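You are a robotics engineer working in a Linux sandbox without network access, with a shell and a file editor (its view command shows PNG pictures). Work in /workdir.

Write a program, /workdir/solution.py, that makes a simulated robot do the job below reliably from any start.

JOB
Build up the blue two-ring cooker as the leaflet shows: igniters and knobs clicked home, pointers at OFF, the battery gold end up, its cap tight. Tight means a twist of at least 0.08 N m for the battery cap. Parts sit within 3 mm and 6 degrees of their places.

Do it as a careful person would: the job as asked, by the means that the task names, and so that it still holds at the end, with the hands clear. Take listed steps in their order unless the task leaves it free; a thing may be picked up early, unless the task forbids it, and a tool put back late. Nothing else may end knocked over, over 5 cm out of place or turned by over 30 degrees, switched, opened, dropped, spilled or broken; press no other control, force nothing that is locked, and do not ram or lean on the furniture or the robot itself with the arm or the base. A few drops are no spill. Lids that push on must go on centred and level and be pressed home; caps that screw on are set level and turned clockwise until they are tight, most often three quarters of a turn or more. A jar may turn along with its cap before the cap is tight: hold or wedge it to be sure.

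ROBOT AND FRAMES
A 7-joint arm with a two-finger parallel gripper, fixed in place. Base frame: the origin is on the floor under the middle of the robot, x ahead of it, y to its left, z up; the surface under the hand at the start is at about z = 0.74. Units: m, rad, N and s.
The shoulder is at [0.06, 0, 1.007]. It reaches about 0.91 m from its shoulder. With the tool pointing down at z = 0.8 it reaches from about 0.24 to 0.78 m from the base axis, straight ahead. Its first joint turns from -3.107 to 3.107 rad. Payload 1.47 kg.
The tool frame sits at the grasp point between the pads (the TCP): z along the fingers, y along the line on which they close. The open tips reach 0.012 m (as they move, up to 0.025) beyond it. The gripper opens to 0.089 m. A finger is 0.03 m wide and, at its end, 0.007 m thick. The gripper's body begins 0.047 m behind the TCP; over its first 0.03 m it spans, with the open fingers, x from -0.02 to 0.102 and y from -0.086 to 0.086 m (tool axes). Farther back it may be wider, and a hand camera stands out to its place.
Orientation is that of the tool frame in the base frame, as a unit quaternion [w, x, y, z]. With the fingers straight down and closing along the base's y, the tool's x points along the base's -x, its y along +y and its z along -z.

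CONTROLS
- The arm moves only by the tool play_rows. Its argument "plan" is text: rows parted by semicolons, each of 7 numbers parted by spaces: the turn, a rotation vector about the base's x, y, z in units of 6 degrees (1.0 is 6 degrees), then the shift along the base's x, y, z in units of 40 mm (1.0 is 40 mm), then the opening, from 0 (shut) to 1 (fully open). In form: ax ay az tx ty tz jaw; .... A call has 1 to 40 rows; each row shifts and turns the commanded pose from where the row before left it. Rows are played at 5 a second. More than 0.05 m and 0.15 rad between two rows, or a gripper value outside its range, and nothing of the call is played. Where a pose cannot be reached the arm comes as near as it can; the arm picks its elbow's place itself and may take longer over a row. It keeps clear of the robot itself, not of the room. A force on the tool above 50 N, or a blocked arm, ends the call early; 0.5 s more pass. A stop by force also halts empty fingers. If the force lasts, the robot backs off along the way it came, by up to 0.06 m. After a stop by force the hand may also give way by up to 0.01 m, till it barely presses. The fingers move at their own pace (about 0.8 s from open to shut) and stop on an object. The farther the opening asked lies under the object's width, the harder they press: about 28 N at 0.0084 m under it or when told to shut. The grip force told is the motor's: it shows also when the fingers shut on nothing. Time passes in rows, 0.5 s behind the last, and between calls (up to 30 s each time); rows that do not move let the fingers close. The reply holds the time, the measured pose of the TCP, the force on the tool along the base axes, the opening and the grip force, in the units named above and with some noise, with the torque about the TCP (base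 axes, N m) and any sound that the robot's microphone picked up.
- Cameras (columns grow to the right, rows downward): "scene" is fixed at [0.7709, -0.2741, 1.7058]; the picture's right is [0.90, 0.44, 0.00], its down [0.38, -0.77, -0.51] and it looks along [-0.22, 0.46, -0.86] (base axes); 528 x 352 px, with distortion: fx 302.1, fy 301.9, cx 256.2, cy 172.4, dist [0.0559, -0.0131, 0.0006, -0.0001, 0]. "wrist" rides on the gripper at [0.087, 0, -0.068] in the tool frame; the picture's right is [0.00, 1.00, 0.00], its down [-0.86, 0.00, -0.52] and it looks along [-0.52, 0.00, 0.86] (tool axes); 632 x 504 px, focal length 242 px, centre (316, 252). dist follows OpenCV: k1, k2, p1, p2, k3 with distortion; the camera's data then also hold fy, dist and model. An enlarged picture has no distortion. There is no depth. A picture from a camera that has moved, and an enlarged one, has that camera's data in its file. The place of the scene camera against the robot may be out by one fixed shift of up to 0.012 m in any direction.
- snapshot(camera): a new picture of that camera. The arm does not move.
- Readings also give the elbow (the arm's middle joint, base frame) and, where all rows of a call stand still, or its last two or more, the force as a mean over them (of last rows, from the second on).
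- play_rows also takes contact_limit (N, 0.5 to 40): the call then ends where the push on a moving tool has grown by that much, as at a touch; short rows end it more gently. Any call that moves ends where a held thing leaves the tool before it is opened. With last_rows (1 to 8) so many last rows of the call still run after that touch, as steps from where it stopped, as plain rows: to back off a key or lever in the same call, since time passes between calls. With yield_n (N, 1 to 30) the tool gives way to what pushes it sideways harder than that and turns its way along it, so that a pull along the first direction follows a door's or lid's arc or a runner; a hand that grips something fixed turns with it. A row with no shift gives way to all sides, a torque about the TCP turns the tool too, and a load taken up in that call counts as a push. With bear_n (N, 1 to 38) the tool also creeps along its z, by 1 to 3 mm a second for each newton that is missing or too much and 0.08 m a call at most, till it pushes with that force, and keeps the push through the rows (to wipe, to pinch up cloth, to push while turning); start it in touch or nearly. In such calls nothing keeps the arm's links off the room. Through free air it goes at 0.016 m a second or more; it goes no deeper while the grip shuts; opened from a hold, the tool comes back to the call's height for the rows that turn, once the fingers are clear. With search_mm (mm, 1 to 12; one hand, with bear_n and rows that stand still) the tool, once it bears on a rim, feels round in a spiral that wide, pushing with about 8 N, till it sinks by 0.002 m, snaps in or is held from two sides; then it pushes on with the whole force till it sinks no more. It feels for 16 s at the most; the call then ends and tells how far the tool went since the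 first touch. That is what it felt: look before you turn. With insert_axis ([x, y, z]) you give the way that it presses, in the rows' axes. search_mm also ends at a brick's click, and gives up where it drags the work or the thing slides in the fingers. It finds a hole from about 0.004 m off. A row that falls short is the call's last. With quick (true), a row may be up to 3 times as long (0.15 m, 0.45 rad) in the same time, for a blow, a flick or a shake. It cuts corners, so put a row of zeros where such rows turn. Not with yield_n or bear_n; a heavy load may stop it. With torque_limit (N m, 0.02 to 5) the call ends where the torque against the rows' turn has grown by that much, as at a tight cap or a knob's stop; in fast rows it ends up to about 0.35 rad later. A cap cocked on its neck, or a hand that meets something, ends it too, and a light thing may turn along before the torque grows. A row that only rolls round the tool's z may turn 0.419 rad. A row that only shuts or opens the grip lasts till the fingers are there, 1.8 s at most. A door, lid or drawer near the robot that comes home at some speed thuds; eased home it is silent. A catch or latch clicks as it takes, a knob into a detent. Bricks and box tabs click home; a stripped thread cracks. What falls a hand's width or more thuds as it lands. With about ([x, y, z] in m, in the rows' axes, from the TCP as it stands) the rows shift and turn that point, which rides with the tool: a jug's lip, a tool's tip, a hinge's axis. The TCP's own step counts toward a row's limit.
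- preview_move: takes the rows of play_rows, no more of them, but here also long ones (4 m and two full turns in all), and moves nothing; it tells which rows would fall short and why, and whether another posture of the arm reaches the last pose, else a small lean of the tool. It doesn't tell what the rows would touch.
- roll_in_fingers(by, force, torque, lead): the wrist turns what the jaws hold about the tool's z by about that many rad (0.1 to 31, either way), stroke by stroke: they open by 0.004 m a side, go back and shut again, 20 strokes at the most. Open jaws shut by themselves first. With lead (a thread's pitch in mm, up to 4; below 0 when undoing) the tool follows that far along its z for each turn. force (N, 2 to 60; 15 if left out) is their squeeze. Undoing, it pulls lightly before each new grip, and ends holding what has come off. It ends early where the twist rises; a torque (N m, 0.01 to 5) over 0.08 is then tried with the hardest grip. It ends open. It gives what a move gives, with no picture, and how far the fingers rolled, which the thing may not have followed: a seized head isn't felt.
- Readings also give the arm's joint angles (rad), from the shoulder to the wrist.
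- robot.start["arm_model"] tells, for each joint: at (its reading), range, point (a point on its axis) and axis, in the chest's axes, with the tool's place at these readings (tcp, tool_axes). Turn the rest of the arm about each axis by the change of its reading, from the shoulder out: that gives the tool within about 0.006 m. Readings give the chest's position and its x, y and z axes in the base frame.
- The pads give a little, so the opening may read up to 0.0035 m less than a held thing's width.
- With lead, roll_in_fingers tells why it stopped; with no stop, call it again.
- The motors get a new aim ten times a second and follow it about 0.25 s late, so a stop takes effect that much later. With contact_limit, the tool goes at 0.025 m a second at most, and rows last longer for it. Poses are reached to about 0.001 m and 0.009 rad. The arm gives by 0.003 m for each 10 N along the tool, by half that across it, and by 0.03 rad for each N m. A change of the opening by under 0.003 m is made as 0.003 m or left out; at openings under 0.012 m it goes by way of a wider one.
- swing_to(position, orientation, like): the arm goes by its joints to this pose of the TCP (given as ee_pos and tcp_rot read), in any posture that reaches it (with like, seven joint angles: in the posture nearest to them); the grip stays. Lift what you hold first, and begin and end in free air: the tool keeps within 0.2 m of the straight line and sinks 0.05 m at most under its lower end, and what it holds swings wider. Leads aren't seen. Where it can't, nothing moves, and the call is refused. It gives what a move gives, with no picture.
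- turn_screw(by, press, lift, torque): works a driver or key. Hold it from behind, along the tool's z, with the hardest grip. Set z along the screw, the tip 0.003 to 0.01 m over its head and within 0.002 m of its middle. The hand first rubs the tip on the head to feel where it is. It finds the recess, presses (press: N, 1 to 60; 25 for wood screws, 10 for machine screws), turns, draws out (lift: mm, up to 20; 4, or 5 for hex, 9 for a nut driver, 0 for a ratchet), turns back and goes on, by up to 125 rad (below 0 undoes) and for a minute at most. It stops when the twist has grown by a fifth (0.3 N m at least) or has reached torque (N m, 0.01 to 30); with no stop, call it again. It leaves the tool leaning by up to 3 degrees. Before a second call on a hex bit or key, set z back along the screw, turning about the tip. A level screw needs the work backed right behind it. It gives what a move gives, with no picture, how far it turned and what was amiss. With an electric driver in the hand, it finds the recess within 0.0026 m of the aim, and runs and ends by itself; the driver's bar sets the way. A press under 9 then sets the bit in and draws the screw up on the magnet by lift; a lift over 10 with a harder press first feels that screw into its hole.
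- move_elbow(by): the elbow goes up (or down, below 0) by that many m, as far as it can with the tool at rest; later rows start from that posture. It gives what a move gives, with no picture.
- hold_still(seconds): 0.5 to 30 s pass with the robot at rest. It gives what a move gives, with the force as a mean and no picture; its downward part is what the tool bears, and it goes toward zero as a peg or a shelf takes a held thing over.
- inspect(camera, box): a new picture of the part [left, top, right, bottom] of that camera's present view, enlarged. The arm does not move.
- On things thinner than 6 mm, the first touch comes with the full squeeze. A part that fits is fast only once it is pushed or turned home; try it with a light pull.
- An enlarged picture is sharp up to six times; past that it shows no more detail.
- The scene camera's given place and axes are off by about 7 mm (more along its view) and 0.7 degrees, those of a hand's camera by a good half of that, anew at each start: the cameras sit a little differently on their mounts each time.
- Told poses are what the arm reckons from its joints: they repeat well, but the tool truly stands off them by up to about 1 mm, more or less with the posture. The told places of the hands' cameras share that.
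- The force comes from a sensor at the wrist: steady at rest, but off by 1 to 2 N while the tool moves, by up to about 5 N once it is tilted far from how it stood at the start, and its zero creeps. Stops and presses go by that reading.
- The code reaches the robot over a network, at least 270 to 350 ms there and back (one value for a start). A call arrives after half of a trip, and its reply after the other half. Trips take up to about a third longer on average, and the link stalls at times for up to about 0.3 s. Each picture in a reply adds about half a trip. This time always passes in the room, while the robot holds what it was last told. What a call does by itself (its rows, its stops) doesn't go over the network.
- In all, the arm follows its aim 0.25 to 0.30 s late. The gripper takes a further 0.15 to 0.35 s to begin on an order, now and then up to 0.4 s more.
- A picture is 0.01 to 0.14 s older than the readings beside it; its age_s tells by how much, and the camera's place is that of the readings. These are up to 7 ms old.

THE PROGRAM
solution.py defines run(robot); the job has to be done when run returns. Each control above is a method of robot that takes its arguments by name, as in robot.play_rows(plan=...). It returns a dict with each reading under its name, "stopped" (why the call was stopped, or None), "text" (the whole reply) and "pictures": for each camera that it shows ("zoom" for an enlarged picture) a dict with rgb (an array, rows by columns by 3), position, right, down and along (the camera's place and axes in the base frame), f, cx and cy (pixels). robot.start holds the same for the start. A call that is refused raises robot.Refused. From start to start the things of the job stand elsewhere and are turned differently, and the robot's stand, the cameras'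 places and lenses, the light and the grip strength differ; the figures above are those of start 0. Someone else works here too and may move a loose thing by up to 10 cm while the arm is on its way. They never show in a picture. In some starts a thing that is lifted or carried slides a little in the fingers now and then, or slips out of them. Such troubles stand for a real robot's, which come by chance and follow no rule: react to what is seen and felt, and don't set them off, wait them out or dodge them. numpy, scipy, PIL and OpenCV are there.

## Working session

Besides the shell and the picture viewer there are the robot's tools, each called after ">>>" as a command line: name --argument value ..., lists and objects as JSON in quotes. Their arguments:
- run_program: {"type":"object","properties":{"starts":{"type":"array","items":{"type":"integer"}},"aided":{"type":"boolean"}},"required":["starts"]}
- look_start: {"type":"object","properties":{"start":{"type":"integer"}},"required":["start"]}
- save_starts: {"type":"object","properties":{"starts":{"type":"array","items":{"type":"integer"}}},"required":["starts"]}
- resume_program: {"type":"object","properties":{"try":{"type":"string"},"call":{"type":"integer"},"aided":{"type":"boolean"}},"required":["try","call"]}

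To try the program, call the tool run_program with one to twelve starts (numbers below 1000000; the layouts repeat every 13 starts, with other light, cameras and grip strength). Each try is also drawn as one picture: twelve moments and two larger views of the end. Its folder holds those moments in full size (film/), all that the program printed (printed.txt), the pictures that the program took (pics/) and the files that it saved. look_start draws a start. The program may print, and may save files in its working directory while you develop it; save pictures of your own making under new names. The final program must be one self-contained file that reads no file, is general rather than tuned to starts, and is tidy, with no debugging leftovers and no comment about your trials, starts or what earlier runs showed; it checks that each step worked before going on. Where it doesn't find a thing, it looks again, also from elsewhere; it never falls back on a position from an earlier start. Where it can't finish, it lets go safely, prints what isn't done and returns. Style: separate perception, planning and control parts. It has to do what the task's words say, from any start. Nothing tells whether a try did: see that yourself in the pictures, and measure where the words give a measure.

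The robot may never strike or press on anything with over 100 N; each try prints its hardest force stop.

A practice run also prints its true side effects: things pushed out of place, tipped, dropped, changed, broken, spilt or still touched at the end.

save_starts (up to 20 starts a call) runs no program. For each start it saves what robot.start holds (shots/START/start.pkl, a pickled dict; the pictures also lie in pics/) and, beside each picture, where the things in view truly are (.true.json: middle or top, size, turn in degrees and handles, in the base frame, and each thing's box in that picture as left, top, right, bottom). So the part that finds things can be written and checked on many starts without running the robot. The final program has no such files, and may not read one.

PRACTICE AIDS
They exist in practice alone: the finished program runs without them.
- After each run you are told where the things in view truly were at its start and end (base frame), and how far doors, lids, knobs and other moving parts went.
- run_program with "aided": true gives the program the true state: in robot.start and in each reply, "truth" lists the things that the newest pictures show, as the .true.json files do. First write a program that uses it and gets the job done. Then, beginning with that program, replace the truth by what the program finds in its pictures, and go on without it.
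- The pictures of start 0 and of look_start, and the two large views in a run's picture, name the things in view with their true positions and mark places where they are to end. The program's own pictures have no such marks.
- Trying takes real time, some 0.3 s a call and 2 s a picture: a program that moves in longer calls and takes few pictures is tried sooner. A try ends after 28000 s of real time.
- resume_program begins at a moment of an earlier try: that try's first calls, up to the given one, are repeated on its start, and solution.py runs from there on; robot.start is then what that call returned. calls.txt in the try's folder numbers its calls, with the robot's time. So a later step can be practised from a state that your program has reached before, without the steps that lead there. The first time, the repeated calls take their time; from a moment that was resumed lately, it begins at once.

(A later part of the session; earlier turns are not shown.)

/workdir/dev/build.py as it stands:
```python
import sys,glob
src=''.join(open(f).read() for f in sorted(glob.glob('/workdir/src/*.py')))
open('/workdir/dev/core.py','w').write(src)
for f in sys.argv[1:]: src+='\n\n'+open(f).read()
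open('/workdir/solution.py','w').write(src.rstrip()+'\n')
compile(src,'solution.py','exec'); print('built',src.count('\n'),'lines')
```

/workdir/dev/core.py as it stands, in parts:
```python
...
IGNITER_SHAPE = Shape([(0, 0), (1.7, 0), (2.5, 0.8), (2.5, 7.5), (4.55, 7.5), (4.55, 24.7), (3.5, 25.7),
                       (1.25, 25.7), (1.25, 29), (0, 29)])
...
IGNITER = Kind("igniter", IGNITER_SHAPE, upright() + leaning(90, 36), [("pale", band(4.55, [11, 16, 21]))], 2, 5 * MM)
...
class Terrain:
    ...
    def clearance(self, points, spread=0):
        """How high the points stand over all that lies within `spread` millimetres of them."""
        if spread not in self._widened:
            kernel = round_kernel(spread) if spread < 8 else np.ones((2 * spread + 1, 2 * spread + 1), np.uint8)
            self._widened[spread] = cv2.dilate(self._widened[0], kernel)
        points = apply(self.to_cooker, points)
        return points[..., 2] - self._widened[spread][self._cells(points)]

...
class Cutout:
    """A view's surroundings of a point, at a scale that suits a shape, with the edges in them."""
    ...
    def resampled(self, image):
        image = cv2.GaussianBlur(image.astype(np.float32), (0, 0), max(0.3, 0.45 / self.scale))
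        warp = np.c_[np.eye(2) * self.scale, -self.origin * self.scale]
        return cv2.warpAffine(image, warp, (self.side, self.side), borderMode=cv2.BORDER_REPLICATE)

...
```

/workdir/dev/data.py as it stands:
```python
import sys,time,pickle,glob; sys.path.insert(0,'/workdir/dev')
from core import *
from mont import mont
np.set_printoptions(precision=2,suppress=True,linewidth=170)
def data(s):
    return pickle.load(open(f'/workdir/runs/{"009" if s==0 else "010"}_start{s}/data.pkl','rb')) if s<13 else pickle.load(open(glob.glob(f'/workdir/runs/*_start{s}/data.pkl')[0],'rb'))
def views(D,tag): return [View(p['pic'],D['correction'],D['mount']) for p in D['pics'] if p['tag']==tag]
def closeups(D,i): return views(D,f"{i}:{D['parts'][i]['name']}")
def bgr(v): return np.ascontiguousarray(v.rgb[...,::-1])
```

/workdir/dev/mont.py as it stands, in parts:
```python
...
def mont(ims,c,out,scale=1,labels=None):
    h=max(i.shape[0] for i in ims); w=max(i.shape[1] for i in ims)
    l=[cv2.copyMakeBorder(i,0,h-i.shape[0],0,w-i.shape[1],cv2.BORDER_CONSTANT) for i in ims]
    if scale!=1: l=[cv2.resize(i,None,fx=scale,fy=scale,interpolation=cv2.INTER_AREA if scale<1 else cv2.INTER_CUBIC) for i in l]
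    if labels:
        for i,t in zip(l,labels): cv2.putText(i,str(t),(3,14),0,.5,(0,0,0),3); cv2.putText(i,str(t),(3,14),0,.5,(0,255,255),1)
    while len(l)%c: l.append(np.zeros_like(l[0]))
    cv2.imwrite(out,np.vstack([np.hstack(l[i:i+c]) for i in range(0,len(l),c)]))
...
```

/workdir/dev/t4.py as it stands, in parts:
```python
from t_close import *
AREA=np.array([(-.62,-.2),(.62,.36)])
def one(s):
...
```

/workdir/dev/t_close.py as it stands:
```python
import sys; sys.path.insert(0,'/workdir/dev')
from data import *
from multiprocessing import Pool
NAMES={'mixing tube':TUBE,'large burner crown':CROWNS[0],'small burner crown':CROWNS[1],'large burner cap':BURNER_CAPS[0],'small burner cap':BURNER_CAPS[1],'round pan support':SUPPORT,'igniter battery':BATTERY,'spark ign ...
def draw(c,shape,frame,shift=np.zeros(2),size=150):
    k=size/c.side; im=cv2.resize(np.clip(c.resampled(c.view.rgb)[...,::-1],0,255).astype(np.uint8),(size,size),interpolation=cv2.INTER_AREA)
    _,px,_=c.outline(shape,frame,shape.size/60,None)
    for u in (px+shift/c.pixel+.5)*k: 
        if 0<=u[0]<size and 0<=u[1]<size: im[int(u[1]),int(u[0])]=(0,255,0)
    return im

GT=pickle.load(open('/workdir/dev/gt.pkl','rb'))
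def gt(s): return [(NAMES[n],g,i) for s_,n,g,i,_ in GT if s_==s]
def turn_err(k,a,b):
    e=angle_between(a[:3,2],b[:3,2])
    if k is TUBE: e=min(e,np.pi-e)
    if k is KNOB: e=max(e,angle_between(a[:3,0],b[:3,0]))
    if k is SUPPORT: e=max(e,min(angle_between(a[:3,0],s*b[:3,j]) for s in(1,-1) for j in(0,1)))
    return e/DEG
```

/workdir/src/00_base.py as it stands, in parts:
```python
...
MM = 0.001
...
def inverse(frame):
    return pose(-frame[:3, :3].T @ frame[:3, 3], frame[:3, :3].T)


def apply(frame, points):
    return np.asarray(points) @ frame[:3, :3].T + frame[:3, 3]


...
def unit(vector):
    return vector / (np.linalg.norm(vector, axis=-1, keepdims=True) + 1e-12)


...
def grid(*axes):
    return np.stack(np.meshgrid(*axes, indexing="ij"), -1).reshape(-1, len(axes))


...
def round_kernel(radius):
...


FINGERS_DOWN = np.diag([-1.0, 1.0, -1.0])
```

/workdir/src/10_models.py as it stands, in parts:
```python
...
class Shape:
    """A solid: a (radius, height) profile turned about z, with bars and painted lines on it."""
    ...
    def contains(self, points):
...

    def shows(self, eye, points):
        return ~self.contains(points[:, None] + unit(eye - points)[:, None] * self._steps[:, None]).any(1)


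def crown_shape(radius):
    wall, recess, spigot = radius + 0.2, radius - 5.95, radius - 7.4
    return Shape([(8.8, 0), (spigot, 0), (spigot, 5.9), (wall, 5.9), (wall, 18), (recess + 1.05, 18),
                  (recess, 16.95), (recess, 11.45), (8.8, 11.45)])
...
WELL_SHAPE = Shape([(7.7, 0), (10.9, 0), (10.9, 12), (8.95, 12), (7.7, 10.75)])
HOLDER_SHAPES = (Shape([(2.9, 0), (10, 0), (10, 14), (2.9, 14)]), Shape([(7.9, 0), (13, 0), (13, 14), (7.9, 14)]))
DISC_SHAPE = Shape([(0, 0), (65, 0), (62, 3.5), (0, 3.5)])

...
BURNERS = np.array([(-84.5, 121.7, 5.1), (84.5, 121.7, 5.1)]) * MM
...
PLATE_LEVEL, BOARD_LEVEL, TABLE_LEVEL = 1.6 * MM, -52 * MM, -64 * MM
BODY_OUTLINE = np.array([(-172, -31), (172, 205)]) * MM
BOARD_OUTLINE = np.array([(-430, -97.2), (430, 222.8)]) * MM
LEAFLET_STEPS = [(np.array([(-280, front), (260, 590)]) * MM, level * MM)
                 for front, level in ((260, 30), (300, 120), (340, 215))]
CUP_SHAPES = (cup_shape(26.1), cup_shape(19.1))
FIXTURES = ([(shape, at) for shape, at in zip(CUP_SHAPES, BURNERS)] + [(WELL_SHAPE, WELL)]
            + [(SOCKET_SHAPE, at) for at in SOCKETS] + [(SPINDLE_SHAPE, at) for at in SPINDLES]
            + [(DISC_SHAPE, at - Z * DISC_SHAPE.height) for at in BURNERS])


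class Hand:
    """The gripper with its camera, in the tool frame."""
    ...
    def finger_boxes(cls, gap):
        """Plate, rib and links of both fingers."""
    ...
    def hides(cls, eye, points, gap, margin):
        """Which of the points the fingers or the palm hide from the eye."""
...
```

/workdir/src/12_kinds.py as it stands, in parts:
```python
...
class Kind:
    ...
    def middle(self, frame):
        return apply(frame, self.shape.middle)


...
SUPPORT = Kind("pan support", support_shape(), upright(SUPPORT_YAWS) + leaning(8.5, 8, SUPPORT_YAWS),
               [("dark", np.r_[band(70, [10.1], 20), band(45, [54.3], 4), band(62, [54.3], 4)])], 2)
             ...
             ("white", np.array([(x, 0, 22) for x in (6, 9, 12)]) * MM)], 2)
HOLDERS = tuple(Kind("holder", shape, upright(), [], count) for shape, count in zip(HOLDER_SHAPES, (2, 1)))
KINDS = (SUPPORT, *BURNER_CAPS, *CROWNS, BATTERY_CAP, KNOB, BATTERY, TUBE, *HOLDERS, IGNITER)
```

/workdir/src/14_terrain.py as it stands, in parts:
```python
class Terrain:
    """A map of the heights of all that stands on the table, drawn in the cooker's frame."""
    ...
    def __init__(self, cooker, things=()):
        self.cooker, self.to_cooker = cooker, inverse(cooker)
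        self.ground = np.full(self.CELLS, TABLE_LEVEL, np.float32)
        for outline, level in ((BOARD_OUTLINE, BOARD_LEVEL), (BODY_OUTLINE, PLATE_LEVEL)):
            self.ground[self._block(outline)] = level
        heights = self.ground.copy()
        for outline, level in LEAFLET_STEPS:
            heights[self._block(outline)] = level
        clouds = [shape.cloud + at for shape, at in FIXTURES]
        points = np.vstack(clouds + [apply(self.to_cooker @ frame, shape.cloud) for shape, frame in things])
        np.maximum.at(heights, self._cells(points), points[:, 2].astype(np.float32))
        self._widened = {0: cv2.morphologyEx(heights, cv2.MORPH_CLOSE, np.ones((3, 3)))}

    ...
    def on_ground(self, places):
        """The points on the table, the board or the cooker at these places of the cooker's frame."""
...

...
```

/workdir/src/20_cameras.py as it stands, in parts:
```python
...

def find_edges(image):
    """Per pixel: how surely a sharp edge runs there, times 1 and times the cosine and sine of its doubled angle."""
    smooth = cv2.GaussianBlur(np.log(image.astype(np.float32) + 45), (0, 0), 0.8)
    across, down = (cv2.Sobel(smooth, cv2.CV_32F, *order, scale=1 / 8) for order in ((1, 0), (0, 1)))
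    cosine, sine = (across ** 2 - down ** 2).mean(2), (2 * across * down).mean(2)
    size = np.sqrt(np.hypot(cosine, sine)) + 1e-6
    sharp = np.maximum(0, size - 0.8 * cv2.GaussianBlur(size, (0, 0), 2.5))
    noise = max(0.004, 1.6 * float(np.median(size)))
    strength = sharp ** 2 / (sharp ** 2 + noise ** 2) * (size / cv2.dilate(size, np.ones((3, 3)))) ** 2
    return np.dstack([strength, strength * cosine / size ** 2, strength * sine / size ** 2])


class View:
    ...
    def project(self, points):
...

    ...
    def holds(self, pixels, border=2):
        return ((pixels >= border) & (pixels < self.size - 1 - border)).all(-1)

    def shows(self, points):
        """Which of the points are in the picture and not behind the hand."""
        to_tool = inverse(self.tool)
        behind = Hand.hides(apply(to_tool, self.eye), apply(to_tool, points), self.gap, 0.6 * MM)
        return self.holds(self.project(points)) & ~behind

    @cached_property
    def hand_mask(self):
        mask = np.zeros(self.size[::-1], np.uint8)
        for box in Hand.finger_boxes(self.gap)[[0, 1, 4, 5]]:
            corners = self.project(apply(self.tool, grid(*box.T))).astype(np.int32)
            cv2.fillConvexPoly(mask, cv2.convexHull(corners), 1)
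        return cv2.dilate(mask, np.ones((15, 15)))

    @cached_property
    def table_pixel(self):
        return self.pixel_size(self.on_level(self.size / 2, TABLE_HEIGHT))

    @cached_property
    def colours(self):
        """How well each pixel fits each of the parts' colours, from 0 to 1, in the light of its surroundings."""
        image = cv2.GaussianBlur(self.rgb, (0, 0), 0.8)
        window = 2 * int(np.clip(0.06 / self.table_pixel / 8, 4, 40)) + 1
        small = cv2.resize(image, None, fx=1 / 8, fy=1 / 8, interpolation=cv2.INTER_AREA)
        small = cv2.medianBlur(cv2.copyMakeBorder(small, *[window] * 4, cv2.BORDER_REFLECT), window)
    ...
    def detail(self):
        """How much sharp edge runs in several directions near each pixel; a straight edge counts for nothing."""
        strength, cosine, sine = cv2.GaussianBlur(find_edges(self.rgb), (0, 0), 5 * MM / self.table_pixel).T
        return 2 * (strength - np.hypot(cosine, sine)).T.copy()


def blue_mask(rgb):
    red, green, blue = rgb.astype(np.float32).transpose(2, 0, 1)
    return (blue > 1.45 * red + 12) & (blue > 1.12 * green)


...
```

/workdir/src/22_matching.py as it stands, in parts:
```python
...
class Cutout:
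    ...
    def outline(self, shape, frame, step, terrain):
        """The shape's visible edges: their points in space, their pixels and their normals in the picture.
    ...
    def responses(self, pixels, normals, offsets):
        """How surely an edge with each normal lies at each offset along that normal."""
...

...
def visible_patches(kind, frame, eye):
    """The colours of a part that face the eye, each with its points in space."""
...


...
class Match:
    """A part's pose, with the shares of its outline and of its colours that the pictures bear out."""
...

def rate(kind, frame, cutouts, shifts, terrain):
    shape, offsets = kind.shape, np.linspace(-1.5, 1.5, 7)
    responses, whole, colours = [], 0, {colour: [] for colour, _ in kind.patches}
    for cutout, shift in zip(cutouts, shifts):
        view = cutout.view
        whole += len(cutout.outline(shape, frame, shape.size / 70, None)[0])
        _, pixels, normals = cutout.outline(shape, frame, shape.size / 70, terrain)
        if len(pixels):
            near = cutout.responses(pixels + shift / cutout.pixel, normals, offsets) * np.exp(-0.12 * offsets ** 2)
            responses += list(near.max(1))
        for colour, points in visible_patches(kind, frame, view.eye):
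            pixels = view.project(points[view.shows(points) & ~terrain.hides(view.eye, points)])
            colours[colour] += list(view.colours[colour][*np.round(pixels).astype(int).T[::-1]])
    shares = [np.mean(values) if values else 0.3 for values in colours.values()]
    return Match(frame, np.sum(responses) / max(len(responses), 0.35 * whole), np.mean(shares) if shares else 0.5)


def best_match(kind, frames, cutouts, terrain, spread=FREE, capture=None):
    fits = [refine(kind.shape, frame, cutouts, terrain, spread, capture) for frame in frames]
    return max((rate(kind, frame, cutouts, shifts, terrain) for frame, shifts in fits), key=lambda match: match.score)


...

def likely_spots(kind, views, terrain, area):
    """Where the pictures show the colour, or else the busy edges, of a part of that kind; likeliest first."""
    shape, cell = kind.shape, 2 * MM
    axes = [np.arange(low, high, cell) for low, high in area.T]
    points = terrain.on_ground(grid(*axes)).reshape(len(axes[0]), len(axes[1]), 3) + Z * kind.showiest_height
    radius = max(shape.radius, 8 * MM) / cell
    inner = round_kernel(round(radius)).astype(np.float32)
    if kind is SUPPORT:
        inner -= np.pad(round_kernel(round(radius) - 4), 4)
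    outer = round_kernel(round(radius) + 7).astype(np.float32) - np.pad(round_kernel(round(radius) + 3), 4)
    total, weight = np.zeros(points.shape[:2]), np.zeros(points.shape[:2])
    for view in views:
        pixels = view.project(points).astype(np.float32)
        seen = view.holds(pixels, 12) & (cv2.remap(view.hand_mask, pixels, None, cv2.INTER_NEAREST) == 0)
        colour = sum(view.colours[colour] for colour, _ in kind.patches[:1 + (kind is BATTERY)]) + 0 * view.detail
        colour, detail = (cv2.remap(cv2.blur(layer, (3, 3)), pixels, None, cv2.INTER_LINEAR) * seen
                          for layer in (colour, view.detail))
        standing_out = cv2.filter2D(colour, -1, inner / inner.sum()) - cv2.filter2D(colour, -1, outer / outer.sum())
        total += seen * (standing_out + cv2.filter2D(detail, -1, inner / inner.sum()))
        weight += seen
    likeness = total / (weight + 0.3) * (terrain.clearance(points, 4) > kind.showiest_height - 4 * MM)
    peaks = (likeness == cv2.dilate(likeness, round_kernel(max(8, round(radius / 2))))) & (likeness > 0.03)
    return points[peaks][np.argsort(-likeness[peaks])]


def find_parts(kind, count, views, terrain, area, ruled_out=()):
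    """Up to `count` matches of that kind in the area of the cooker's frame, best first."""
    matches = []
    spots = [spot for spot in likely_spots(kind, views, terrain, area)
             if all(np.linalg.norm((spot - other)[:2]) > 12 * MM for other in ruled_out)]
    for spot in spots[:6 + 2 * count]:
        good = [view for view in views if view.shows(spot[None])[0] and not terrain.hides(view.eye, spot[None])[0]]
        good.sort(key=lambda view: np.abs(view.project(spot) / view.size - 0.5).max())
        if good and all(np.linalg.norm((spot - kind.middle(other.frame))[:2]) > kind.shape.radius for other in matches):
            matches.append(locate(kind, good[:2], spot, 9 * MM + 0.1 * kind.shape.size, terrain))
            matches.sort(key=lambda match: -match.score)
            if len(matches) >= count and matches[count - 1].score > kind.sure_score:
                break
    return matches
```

```bash
cd /workdir; python3 - <<'E'
s=open('/workdir/src/10_models.py').read()
s=s.replace('''HOLDER_SHAPES = (Shape([(2.9, 0), (10, 0), (10, 14), (2.9, 14)]), Shape([(7.9, 0), (13, 0), (13, 14), (7.9, 14)]))
''','''SMALL_HOLDER_SHAPE = Shape([(2.9, 0), (11, 0), (11, 8.7), (2.9, 8.7)])
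LARGE_HOLDER_SHAPE = Shape([(7.8, 0), (13, 0), (13, 13.9), (7.8, 13.9)])
''')
s=s.replace('''            + [(DISC_SHAPE, at - Z * DISC_SHAPE.height) for at in BURNERS])''','''            + [(DISC_SHAPE, at - Z * DISC_SHAPE.height) for at in BURNERS]
            + [(SMALL_HOLDER_SHAPE, np.array([side * 225.1 * MM, -57.2 * MM, BOARD_LEVEL])) for side in (-1, 1)]
            + [(LARGE_HOLDER_SHAPE, np.array([-60.3 * MM, -72.3 * MM, BOARD_LEVEL]))])''')
s=s.replace('''    def shows(self, eye, points):
        return ~self.contains(points[:, None] + unit(eye - points)[:, None] * self._steps[:, None]).any(1)
''','''    def shows(self, eye, points):
        return ~self.contains(points[:, None] + unit(eye - points)[:, None] * self._steps[:, None]).any(1)

    def on_silhouette(self, eye, points):
        """Whether the line of sight only grazes the solid at each point."""
        return ~self.contains(points[:, None] - unit(eye - points)[:, None] * self._steps[2::2, None]).any(1)
''')
open('/workdir/src/10_models.py','w').write(s)
s=open('/workdir/src/12_kinds.py').read()
a=s.index('HOLDERS ='); b=s.index('KINDS =')
s=s[:a]+s[b:].replace('*HOLDERS, ','')
open('/workdir/src/12_kinds.py','w').write(s)
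s=open('/workdir/src/14_terrain.py').read()
s=s.replace('''        clouds = [shape.cloud + at for shape, at in FIXTURES]
''','''        self.things = list(things)
        clouds = [shape.cloud + at for shape, at in FIXTURES]
''')
open('/workdir/src/14_terrain.py','w').write(s)
s=open('/workdir/src/20_cameras.py').read()
a=s.index('    @cached_property\n    def hand_mask'); b=s.index('    @cached_property\n    def table_pixel')
s=s[:a]+'''    def covered_by(self, solids, clouds, margin):
        """A mask of the pixels near convex solids, given by their corners, and near clouds of points."""
        mask = np.zeros(self.size[::-1], np.uint8)
        for corners in solids:
            cv2.fillConvexPoly(mask, cv2.convexHull(self.project(corners).astype(np.int32)), 1)
        for cloud in clouds:
            pixels = self.project(cloud)
            mask[*np.round(pixels[self.holds(pixels, 0)]).astype(int).T[::-1]] = 1
        return cv2.dilate(mask, round_kernel(min(round(margin / self.table_pixel), 20))) > 0

'''+s[b:]
s=s.replace("def find_edges(image):","def find_edges(image, faintest=0.004):").replace("max(0.004, 1.6","max(faintest, 1.6")
s=s.replace("cv2.GaussianBlur(find_edges(self.rgb), (0, 0), 5 * MM / self.table_pixel).T\n        return 2 * (strength - np.hypot(cosine, sine)).T.copy()","cv2.split(cv2.GaussianBlur(find_edges(self.rgb, 0.015), (0, 0), 6 * MM / self.table_pixel))\n        return strength - 0.85 * np.hypot(cosine, sine)")
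open('/workdir/src/20_cameras.py','w').write(s)
s=open('/workdir/src/22_matching.py').read()
a=s.index('def likely_spots'); b=s.index('def find_parts')
s=s[:a]+'''def likely_spots(kind, views, terrain, area, on_cooker):
    """Where the pictures show the colour and the busy edges of a part that is not known yet; likeliest first."""
    cell = 2 * MM
    axes = [np.arange(low, high, cell) for low, high in area.T]
    points = terrain.on_ground(grid(*axes)).reshape(len(axes[0]), len(axes[1]), 3) + Z * kind.showiest_height
    radius = round(kind.shape.radius / cell)
    inner = ring_kernel(radius - 4 if kind is SUPPORT else 0, radius + 1)
    outer = ring_kernel(radius + 3, radius + 8)
    body = [] if on_cooker else [apply(terrain.cooker, grid(*BODY_OUTLINE.T, [BOARD_LEVEL, PLATE_LEVEL]))]
    parts = [apply(frame, shape.cloud) for shape, frame in terrain.things]
    fixtures = [apply(terrain.cooker, shape.sparse + at) for shape, at in FIXTURES if shape is not DISC_SHAPE]
    total, weight = np.zeros(points.shape[:2]), np.zeros(points.shape[:2])
    for view in views:
        fingers = [apply(view.tool, grid(*box.T)) for box in Hand.finger_boxes(view.gap)[[0, 1, 4, 5]]]
        free = ~view.covered_by(fingers + body, parts, 3 * MM)
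        layers = [free, free * sum(view.colours[colour] for colour, _ in kind.patches if colour != "white"),
                  view.detail(free & ~view.covered_by([], fixtures, 2.5 * MM))]
        pixels = view.project(points).astype(np.float32)
        seen, colour, detail = cv2.split(cv2.remap(cv2.blur(np.float32(np.dstack(layers)), (3, 3)), pixels, None,
                                                   cv2.INTER_LINEAR))
        standing_out = cv2.filter2D(colour, -1, inner) - cv2.filter2D(colour, -1, outer)
        seen = cv2.filter2D(seen, -1, inner) ** 2
        total += seen * (np.maximum(standing_out, 0) + 0.15) * (cv2.filter2D(detail, -1, inner) + 0.003)
        weight += seen
    likeness = np.float32(total / (weight + 0.5))
    peaks = (likeness == cv2.dilate(likeness, round_kernel(max(8, radius // 2)))) & (likeness > 0.001)
    return points[peaks][np.argsort(-likeness[peaks])]


'''+s[b:]
s=s.replace("terrain, area, ruled_out=()):","terrain, area, on_cooker=False, ruled_out=()):").replace("likely_spots(kind, views, terrain, area)\n","likely_spots(kind, views, terrain, area, on_cooker)\n")
open('/workdir/src/22_matching.py','w').write(s)
s=open('/workdir/src/20_cameras.py').read()
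a=s.index('    @cached_property\n    def detail'); b=s.index('def blue_mask')
s=s[:a]+'''    @cached_property
    def strong_edges(self):
        return find_edges(self.rgb, 0.015)

    def detail(self, mask):
        """How much edge runs in several directions near each pixel; a straight edge counts for little."""
        edges = cv2.GaussianBlur(self.strong_edges * mask[..., None], (0, 0), min(6 * MM / self.table_pixel, 25))
        return edges[..., 0] - 0.85 * np.hypot(edges[..., 1], edges[..., 2])


'''+s[b:]
open('/workdir/src/20_cameras.py','w').write(s)
s=open('/workdir/src/00_base.py').read()
s=s.replace('''FINGERS_DOWN =''','''def ring_kernel(inner, outer):
    """A filter that averages over a ring of cells."""
    distances = np.hypot(*np.mgrid[-outer:outer + 1, -outer:outer + 1])
    ring = np.float32((distances >= inner) & (distances <= outer))
    return ring / ring.sum()


FINGERS_DOWN =''')
open('/workdir/src/00_base.py','w').write(s)
E
python3 dev/build.py; cd dev; cat > t7.py <<'E'
from t_close import *
AREA=np.array([(-.6,-.15),(.6,.34)])
def one(s):
    D=data(s); V=views(D,'survey'); G=gt(s); things=[]; out={}
    for k in KINDS:
        S=likely_spots(k,V,Terrain(D['cooker'],things),AREA,False)
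        for kk,g,_ in G:
            if kk is k:
                d=np.linalg.norm((S-k.middle(g))[:,:2],axis=1); j=np.flatnonzero(d<.012+.1*k.shape.size)
                out.setdefault(k.name,[]).append((int(j[0]),round(d[j[0]]*1000)) if len(j) else (99,round(d.min()*1000)))
        things+=[(k.shape,g) for kk,g,_ in G if kk is k]
    return out
if __name__=='__main__':
    O=Pool(2).map(one,range(13),1)
    for k in KINDS: print(f'{k.name:17s}',' '.join('/'.join(str(r[0]) for r in o[k.name]) for o in O),'| off',max(r[1] for o in O for r in o[k.name]))
E
export OMP_NUM_THREADS=1 OPENBLAS_NUM_THREADS=1; time python3 t7.py
```

```text
built 1200 lines
pan support       1/0 1/0 0/1 0/1 0/1 1/0 1/0 1/0 0/1 1/0 1/0 0/1 1/0 | off 4
large burner cap  0 0 0 0 0 0 0 0 0 0 0 0 0 | off 3
small burner cap  2 2 0 0 0 0 0 0 0 0 1 0 0 | off 3
large crown       0 1 0 0 1 0 0 1 0 0 0 1 0 | off 4
small crown       0 0 0 0 2 0 0 0 0 0 0 0 1 | off 9
battery cap       0 0 0 0 0 0 0 0 0 0 0 0 0 | off 2
knob              1 0/1 0/1 2/0 0/1 0/1 0/2 1/0 0/1 0/1 0/2 0/1 0/1 | off 4
battery           1 1 2 0 2 99 99 2 1 2 2 2 2 | off 18
mixing tube       1/0 1/0 1/0 1/0 1/0 0/1 1/0 1/0 0/1 1/0 1/0 1/0 1/0 | off 4
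igniter           1/0 4/3 1/0 9/1 2/1 0/1 5/6 1/4 4/0 3/1 0/1 3/2 0/4 | off 8
real	0m38.831s
user	1m11.157s
sys	0m0.663s
```

```bash
cd /workdir/dev; cat > t8.py <<'E'
from t_close import *
AREA=np.array([(-.6,-.15),(.6,.34)])
ims=[];lab=[]
for s in (1,3,6,7,8,11):
    D=data(s); V=views(D,'survey'); G=gt(s)
    S=likely_spots(IGNITER,V,Terrain(D['cooker'],[(k.shape,g) for k,g,_ in G if k is not IGNITER]),AREA,False)
    for r,p in enumerate(S[:7]):
        row=[cv2.resize(np.clip(Cutout(v,p,.02,IGNITER_SHAPE).resampled(v.rgb),0,255).astype(np.uint8)[...,::-1],(100,100)) for v in V if v.holds(v.project(p))][:2]
        ims.append(np.hstack(row)); lab.append(f'{s} {(apply(inverse(D["cooker"]),p)*1000).round().astype(int)[:2]}')
mont(ims,7,'a.png',1,lab)
E
python3 t8.py
```

```text
(no output)
```

View /workdir/dev/a.png

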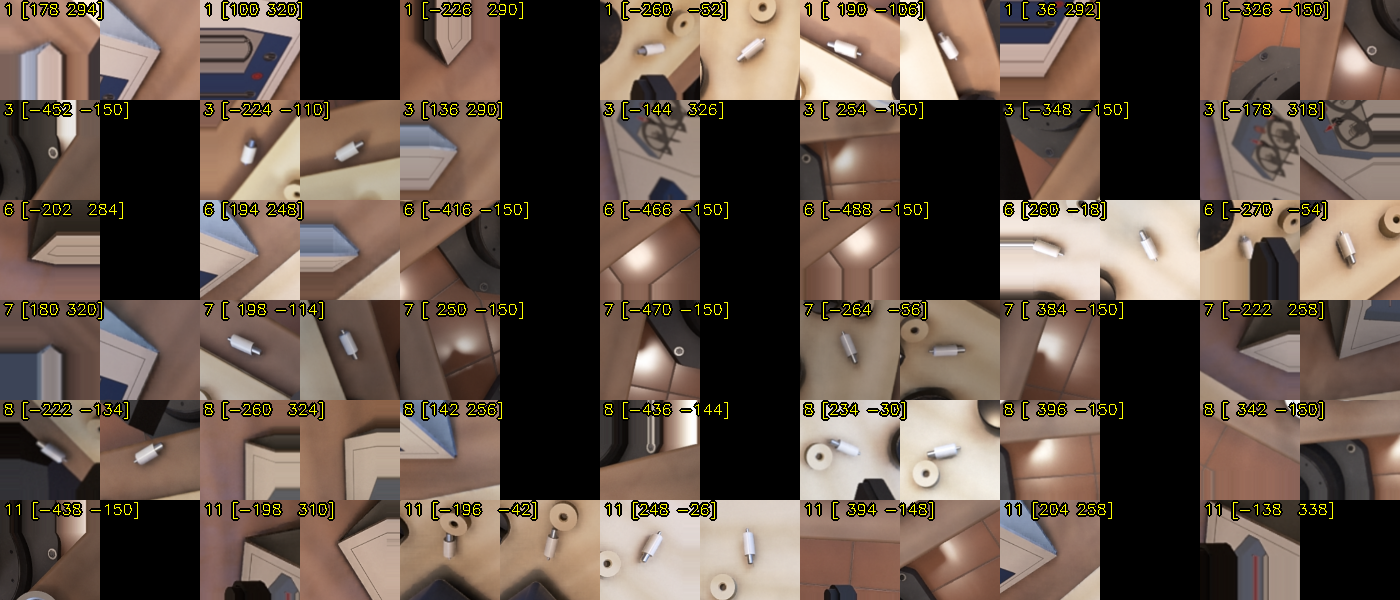

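```bash
cd /workdir; python3 - <<'E'
s=open('/workdir/src/10_models.py').read()
s=s.replace("(-280, front), (260, 590)","(-290, front), (260, 590)").replace("((260, 30), (300, 120), (340, 215))","((238, 30), (285, 120), (330, 215))")
open('/workdir/src/10_models.py','w').write(s)
s=open('/workdir/src/22_matching.py').read()
s=s.replace('''    return points[peaks][np.argsort(-likeness[peaks])]
''','''    peaks[:, 0] = False
    peaks &= terrain.clearance(points) > -25 * MM
    return points[peaks][np.argsort(-likeness[peaks])]
''')
a=s.index('def rate('); b=s.index('def best_match')
s=s[:a]+'''def rate(kind, frame, cutouts, shifts, terrain):
    shape, offsets = kind.shape, np.linspace(-1.5, 1.5, 7)
    found, visible, whole, colours = 0, 0, 0, {colour: [] for colour, _ in kind.patches}
    for cutout, shift in zip(cutouts, shifts):
        view = cutout.view
        points, pixels, normals = cutout.outline(shape, frame, shape.size / 70, None)
        weights = np.where(shape.on_silhouette(*(apply(inverse(frame), p) for p in (view.eye, points))), 1, 0.4)
        whole += weights.sum()
        weights *= view.shows(points) & ~terrain.hides(view.eye, points)
        near = cutout.responses(pixels + shift / cutout.pixel, normals, offsets) * np.exp(-0.12 * offsets ** 2)
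        found, visible = found + near.max(1) @ weights, visible + weights.sum()
        for colour, points in visible_patches(kind, frame, view.eye):
            pixels = view.project(points[view.shows(points) & ~terrain.hides(view.eye, points)])
            colours[colour] += list(view.colours[colour][*np.round(pixels).astype(int).T[::-1]])
    shares = [np.mean(values) if values else 0.3 for values in colours.values()]
    return Match(frame, found / max(visible, 0.35 * whole), np.mean(shares))


'''+s[b:]
s=s.replace("good[:2], spot, 9 * MM + 0.1 * kind.shape.size, terrain)","good[:2], spot, 6 * MM + 0.3 * kind.shape.height, terrain)")
open('/workdir/src/22_matching.py','w').write(s)
E
python3 dev/build.py; cd dev; sed -i 's/(-.62,-.2),(.62,.36)/(-.6,-.15),(.6,.34)/; s/+(.%d.%k.count if k in HOLDERS else ..)//; $d' t4.py; sed -i 's/D=data(s); V=views(D,.survey.); G=gt(s);/D=data(s); V=views(D,"survey"); G=gt(s); [setattr(k,"sure_score",.7) for k in KINDS];/' t4.py; export OMP_NUM_THREADS=1 OPENBLAS_NUM_THREADS=1; time python3 t4.py
```

```text
built 1203 lines
0 23; 1 26; 2 25; 3 28; 4 24; 5 22; 6 23; 7 23; 8 23; 9 26; 10 21; 11 22; 12 21; 
pan support        ok 26 score [0.81 0.82 0.88] edge [0.6  0.67] col [0.69 0.86] d [0.91 1.67] | false 0 []
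large burner cap   ok 13 score [0.9  0.9  0.93] edge [0.68 0.73] col [0.78 0.84] d [0.91 2.04] | false 0 []
small burner cap   ok 13 score [0.87 0.92 0.97] edge [0.71 0.75] col [0.64 0.9 ] d [0.75 1.58] | false 5 [0.42 0.42 0.48]
large crown        ok 12 score [0.77 0.8  0.86] edge [0.56 0.64] col [0.68 0.89] d [0.75 3.17] | false 3 [0.3  0.38 0.81]
small crown        ok 13 score [0.7  0.74 0.8 ] edge [0.52 0.62] col [0.52 0.73] d [0.92 2.39] | false 0 []
battery cap        ok 12 score [0.76 0.81 0.86] edge [0.56 0.65] col [0.75 0.88] d [0.8  1.53] | false 1 [0.74]
knob               ok 25 score [0.73 0.76 0.83] edge [0.48 0.59] col [0.77 0.95] d [0.84 1.72] | false 1 [0.83]
battery            ok 13 score [0.66 0.67 0.81] edge [0.46 0.65] col [0.33 0.74] d [0.76 3.06] | false 38 [0.45 0.54 0.66]
mixing tube        ok 24 score [0.57 0.7  0.82] edge [0.48 0.63] col [0.21 0.79] d [0.91 4.63] | false 34 [0.66 0.66 0.68]
igniter            ok 26 score [0.44 0.51 0.61] edge [0.28 0.4 ] col [0.62 0.86] d [1.36 3.21] | false 101 [0.56 0.61 0.64]
0 knob 1 score 0.83 e 0.58 c 1.00 d 345.5 a 124 [ 143. -105.  -44.]
2 large crown 0 score 0.81 e 0.60 c 0.87 d 6.0 a 18 [-443.  -37.  -53.]
2 mixing tube 1 score 0.66 e 0.64 c 0.09 d 25.6 a 87 [392. -86. -57.]
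2 igniter 1 score 0.63 e 0.40 c 0.94 d 3.2 a 177 [-203. -105.  -59.]
4 igniter 0 score 0.64 e 0.43 c 0.84 d 272.6 a 70 [308. 219. -54.]
5 battery cap 0 score 0.74 e 0.49 c 1.00 d 7.2 a 1 [  14. -131.  -43.]
9 mixing tube 1 score 0.68 e 0.47 c 0.84 d 5.1 a 1 [ 291. -116.  -61.]
real	2m43.137s
user	5m7.877s
sys	0m1.145s
```

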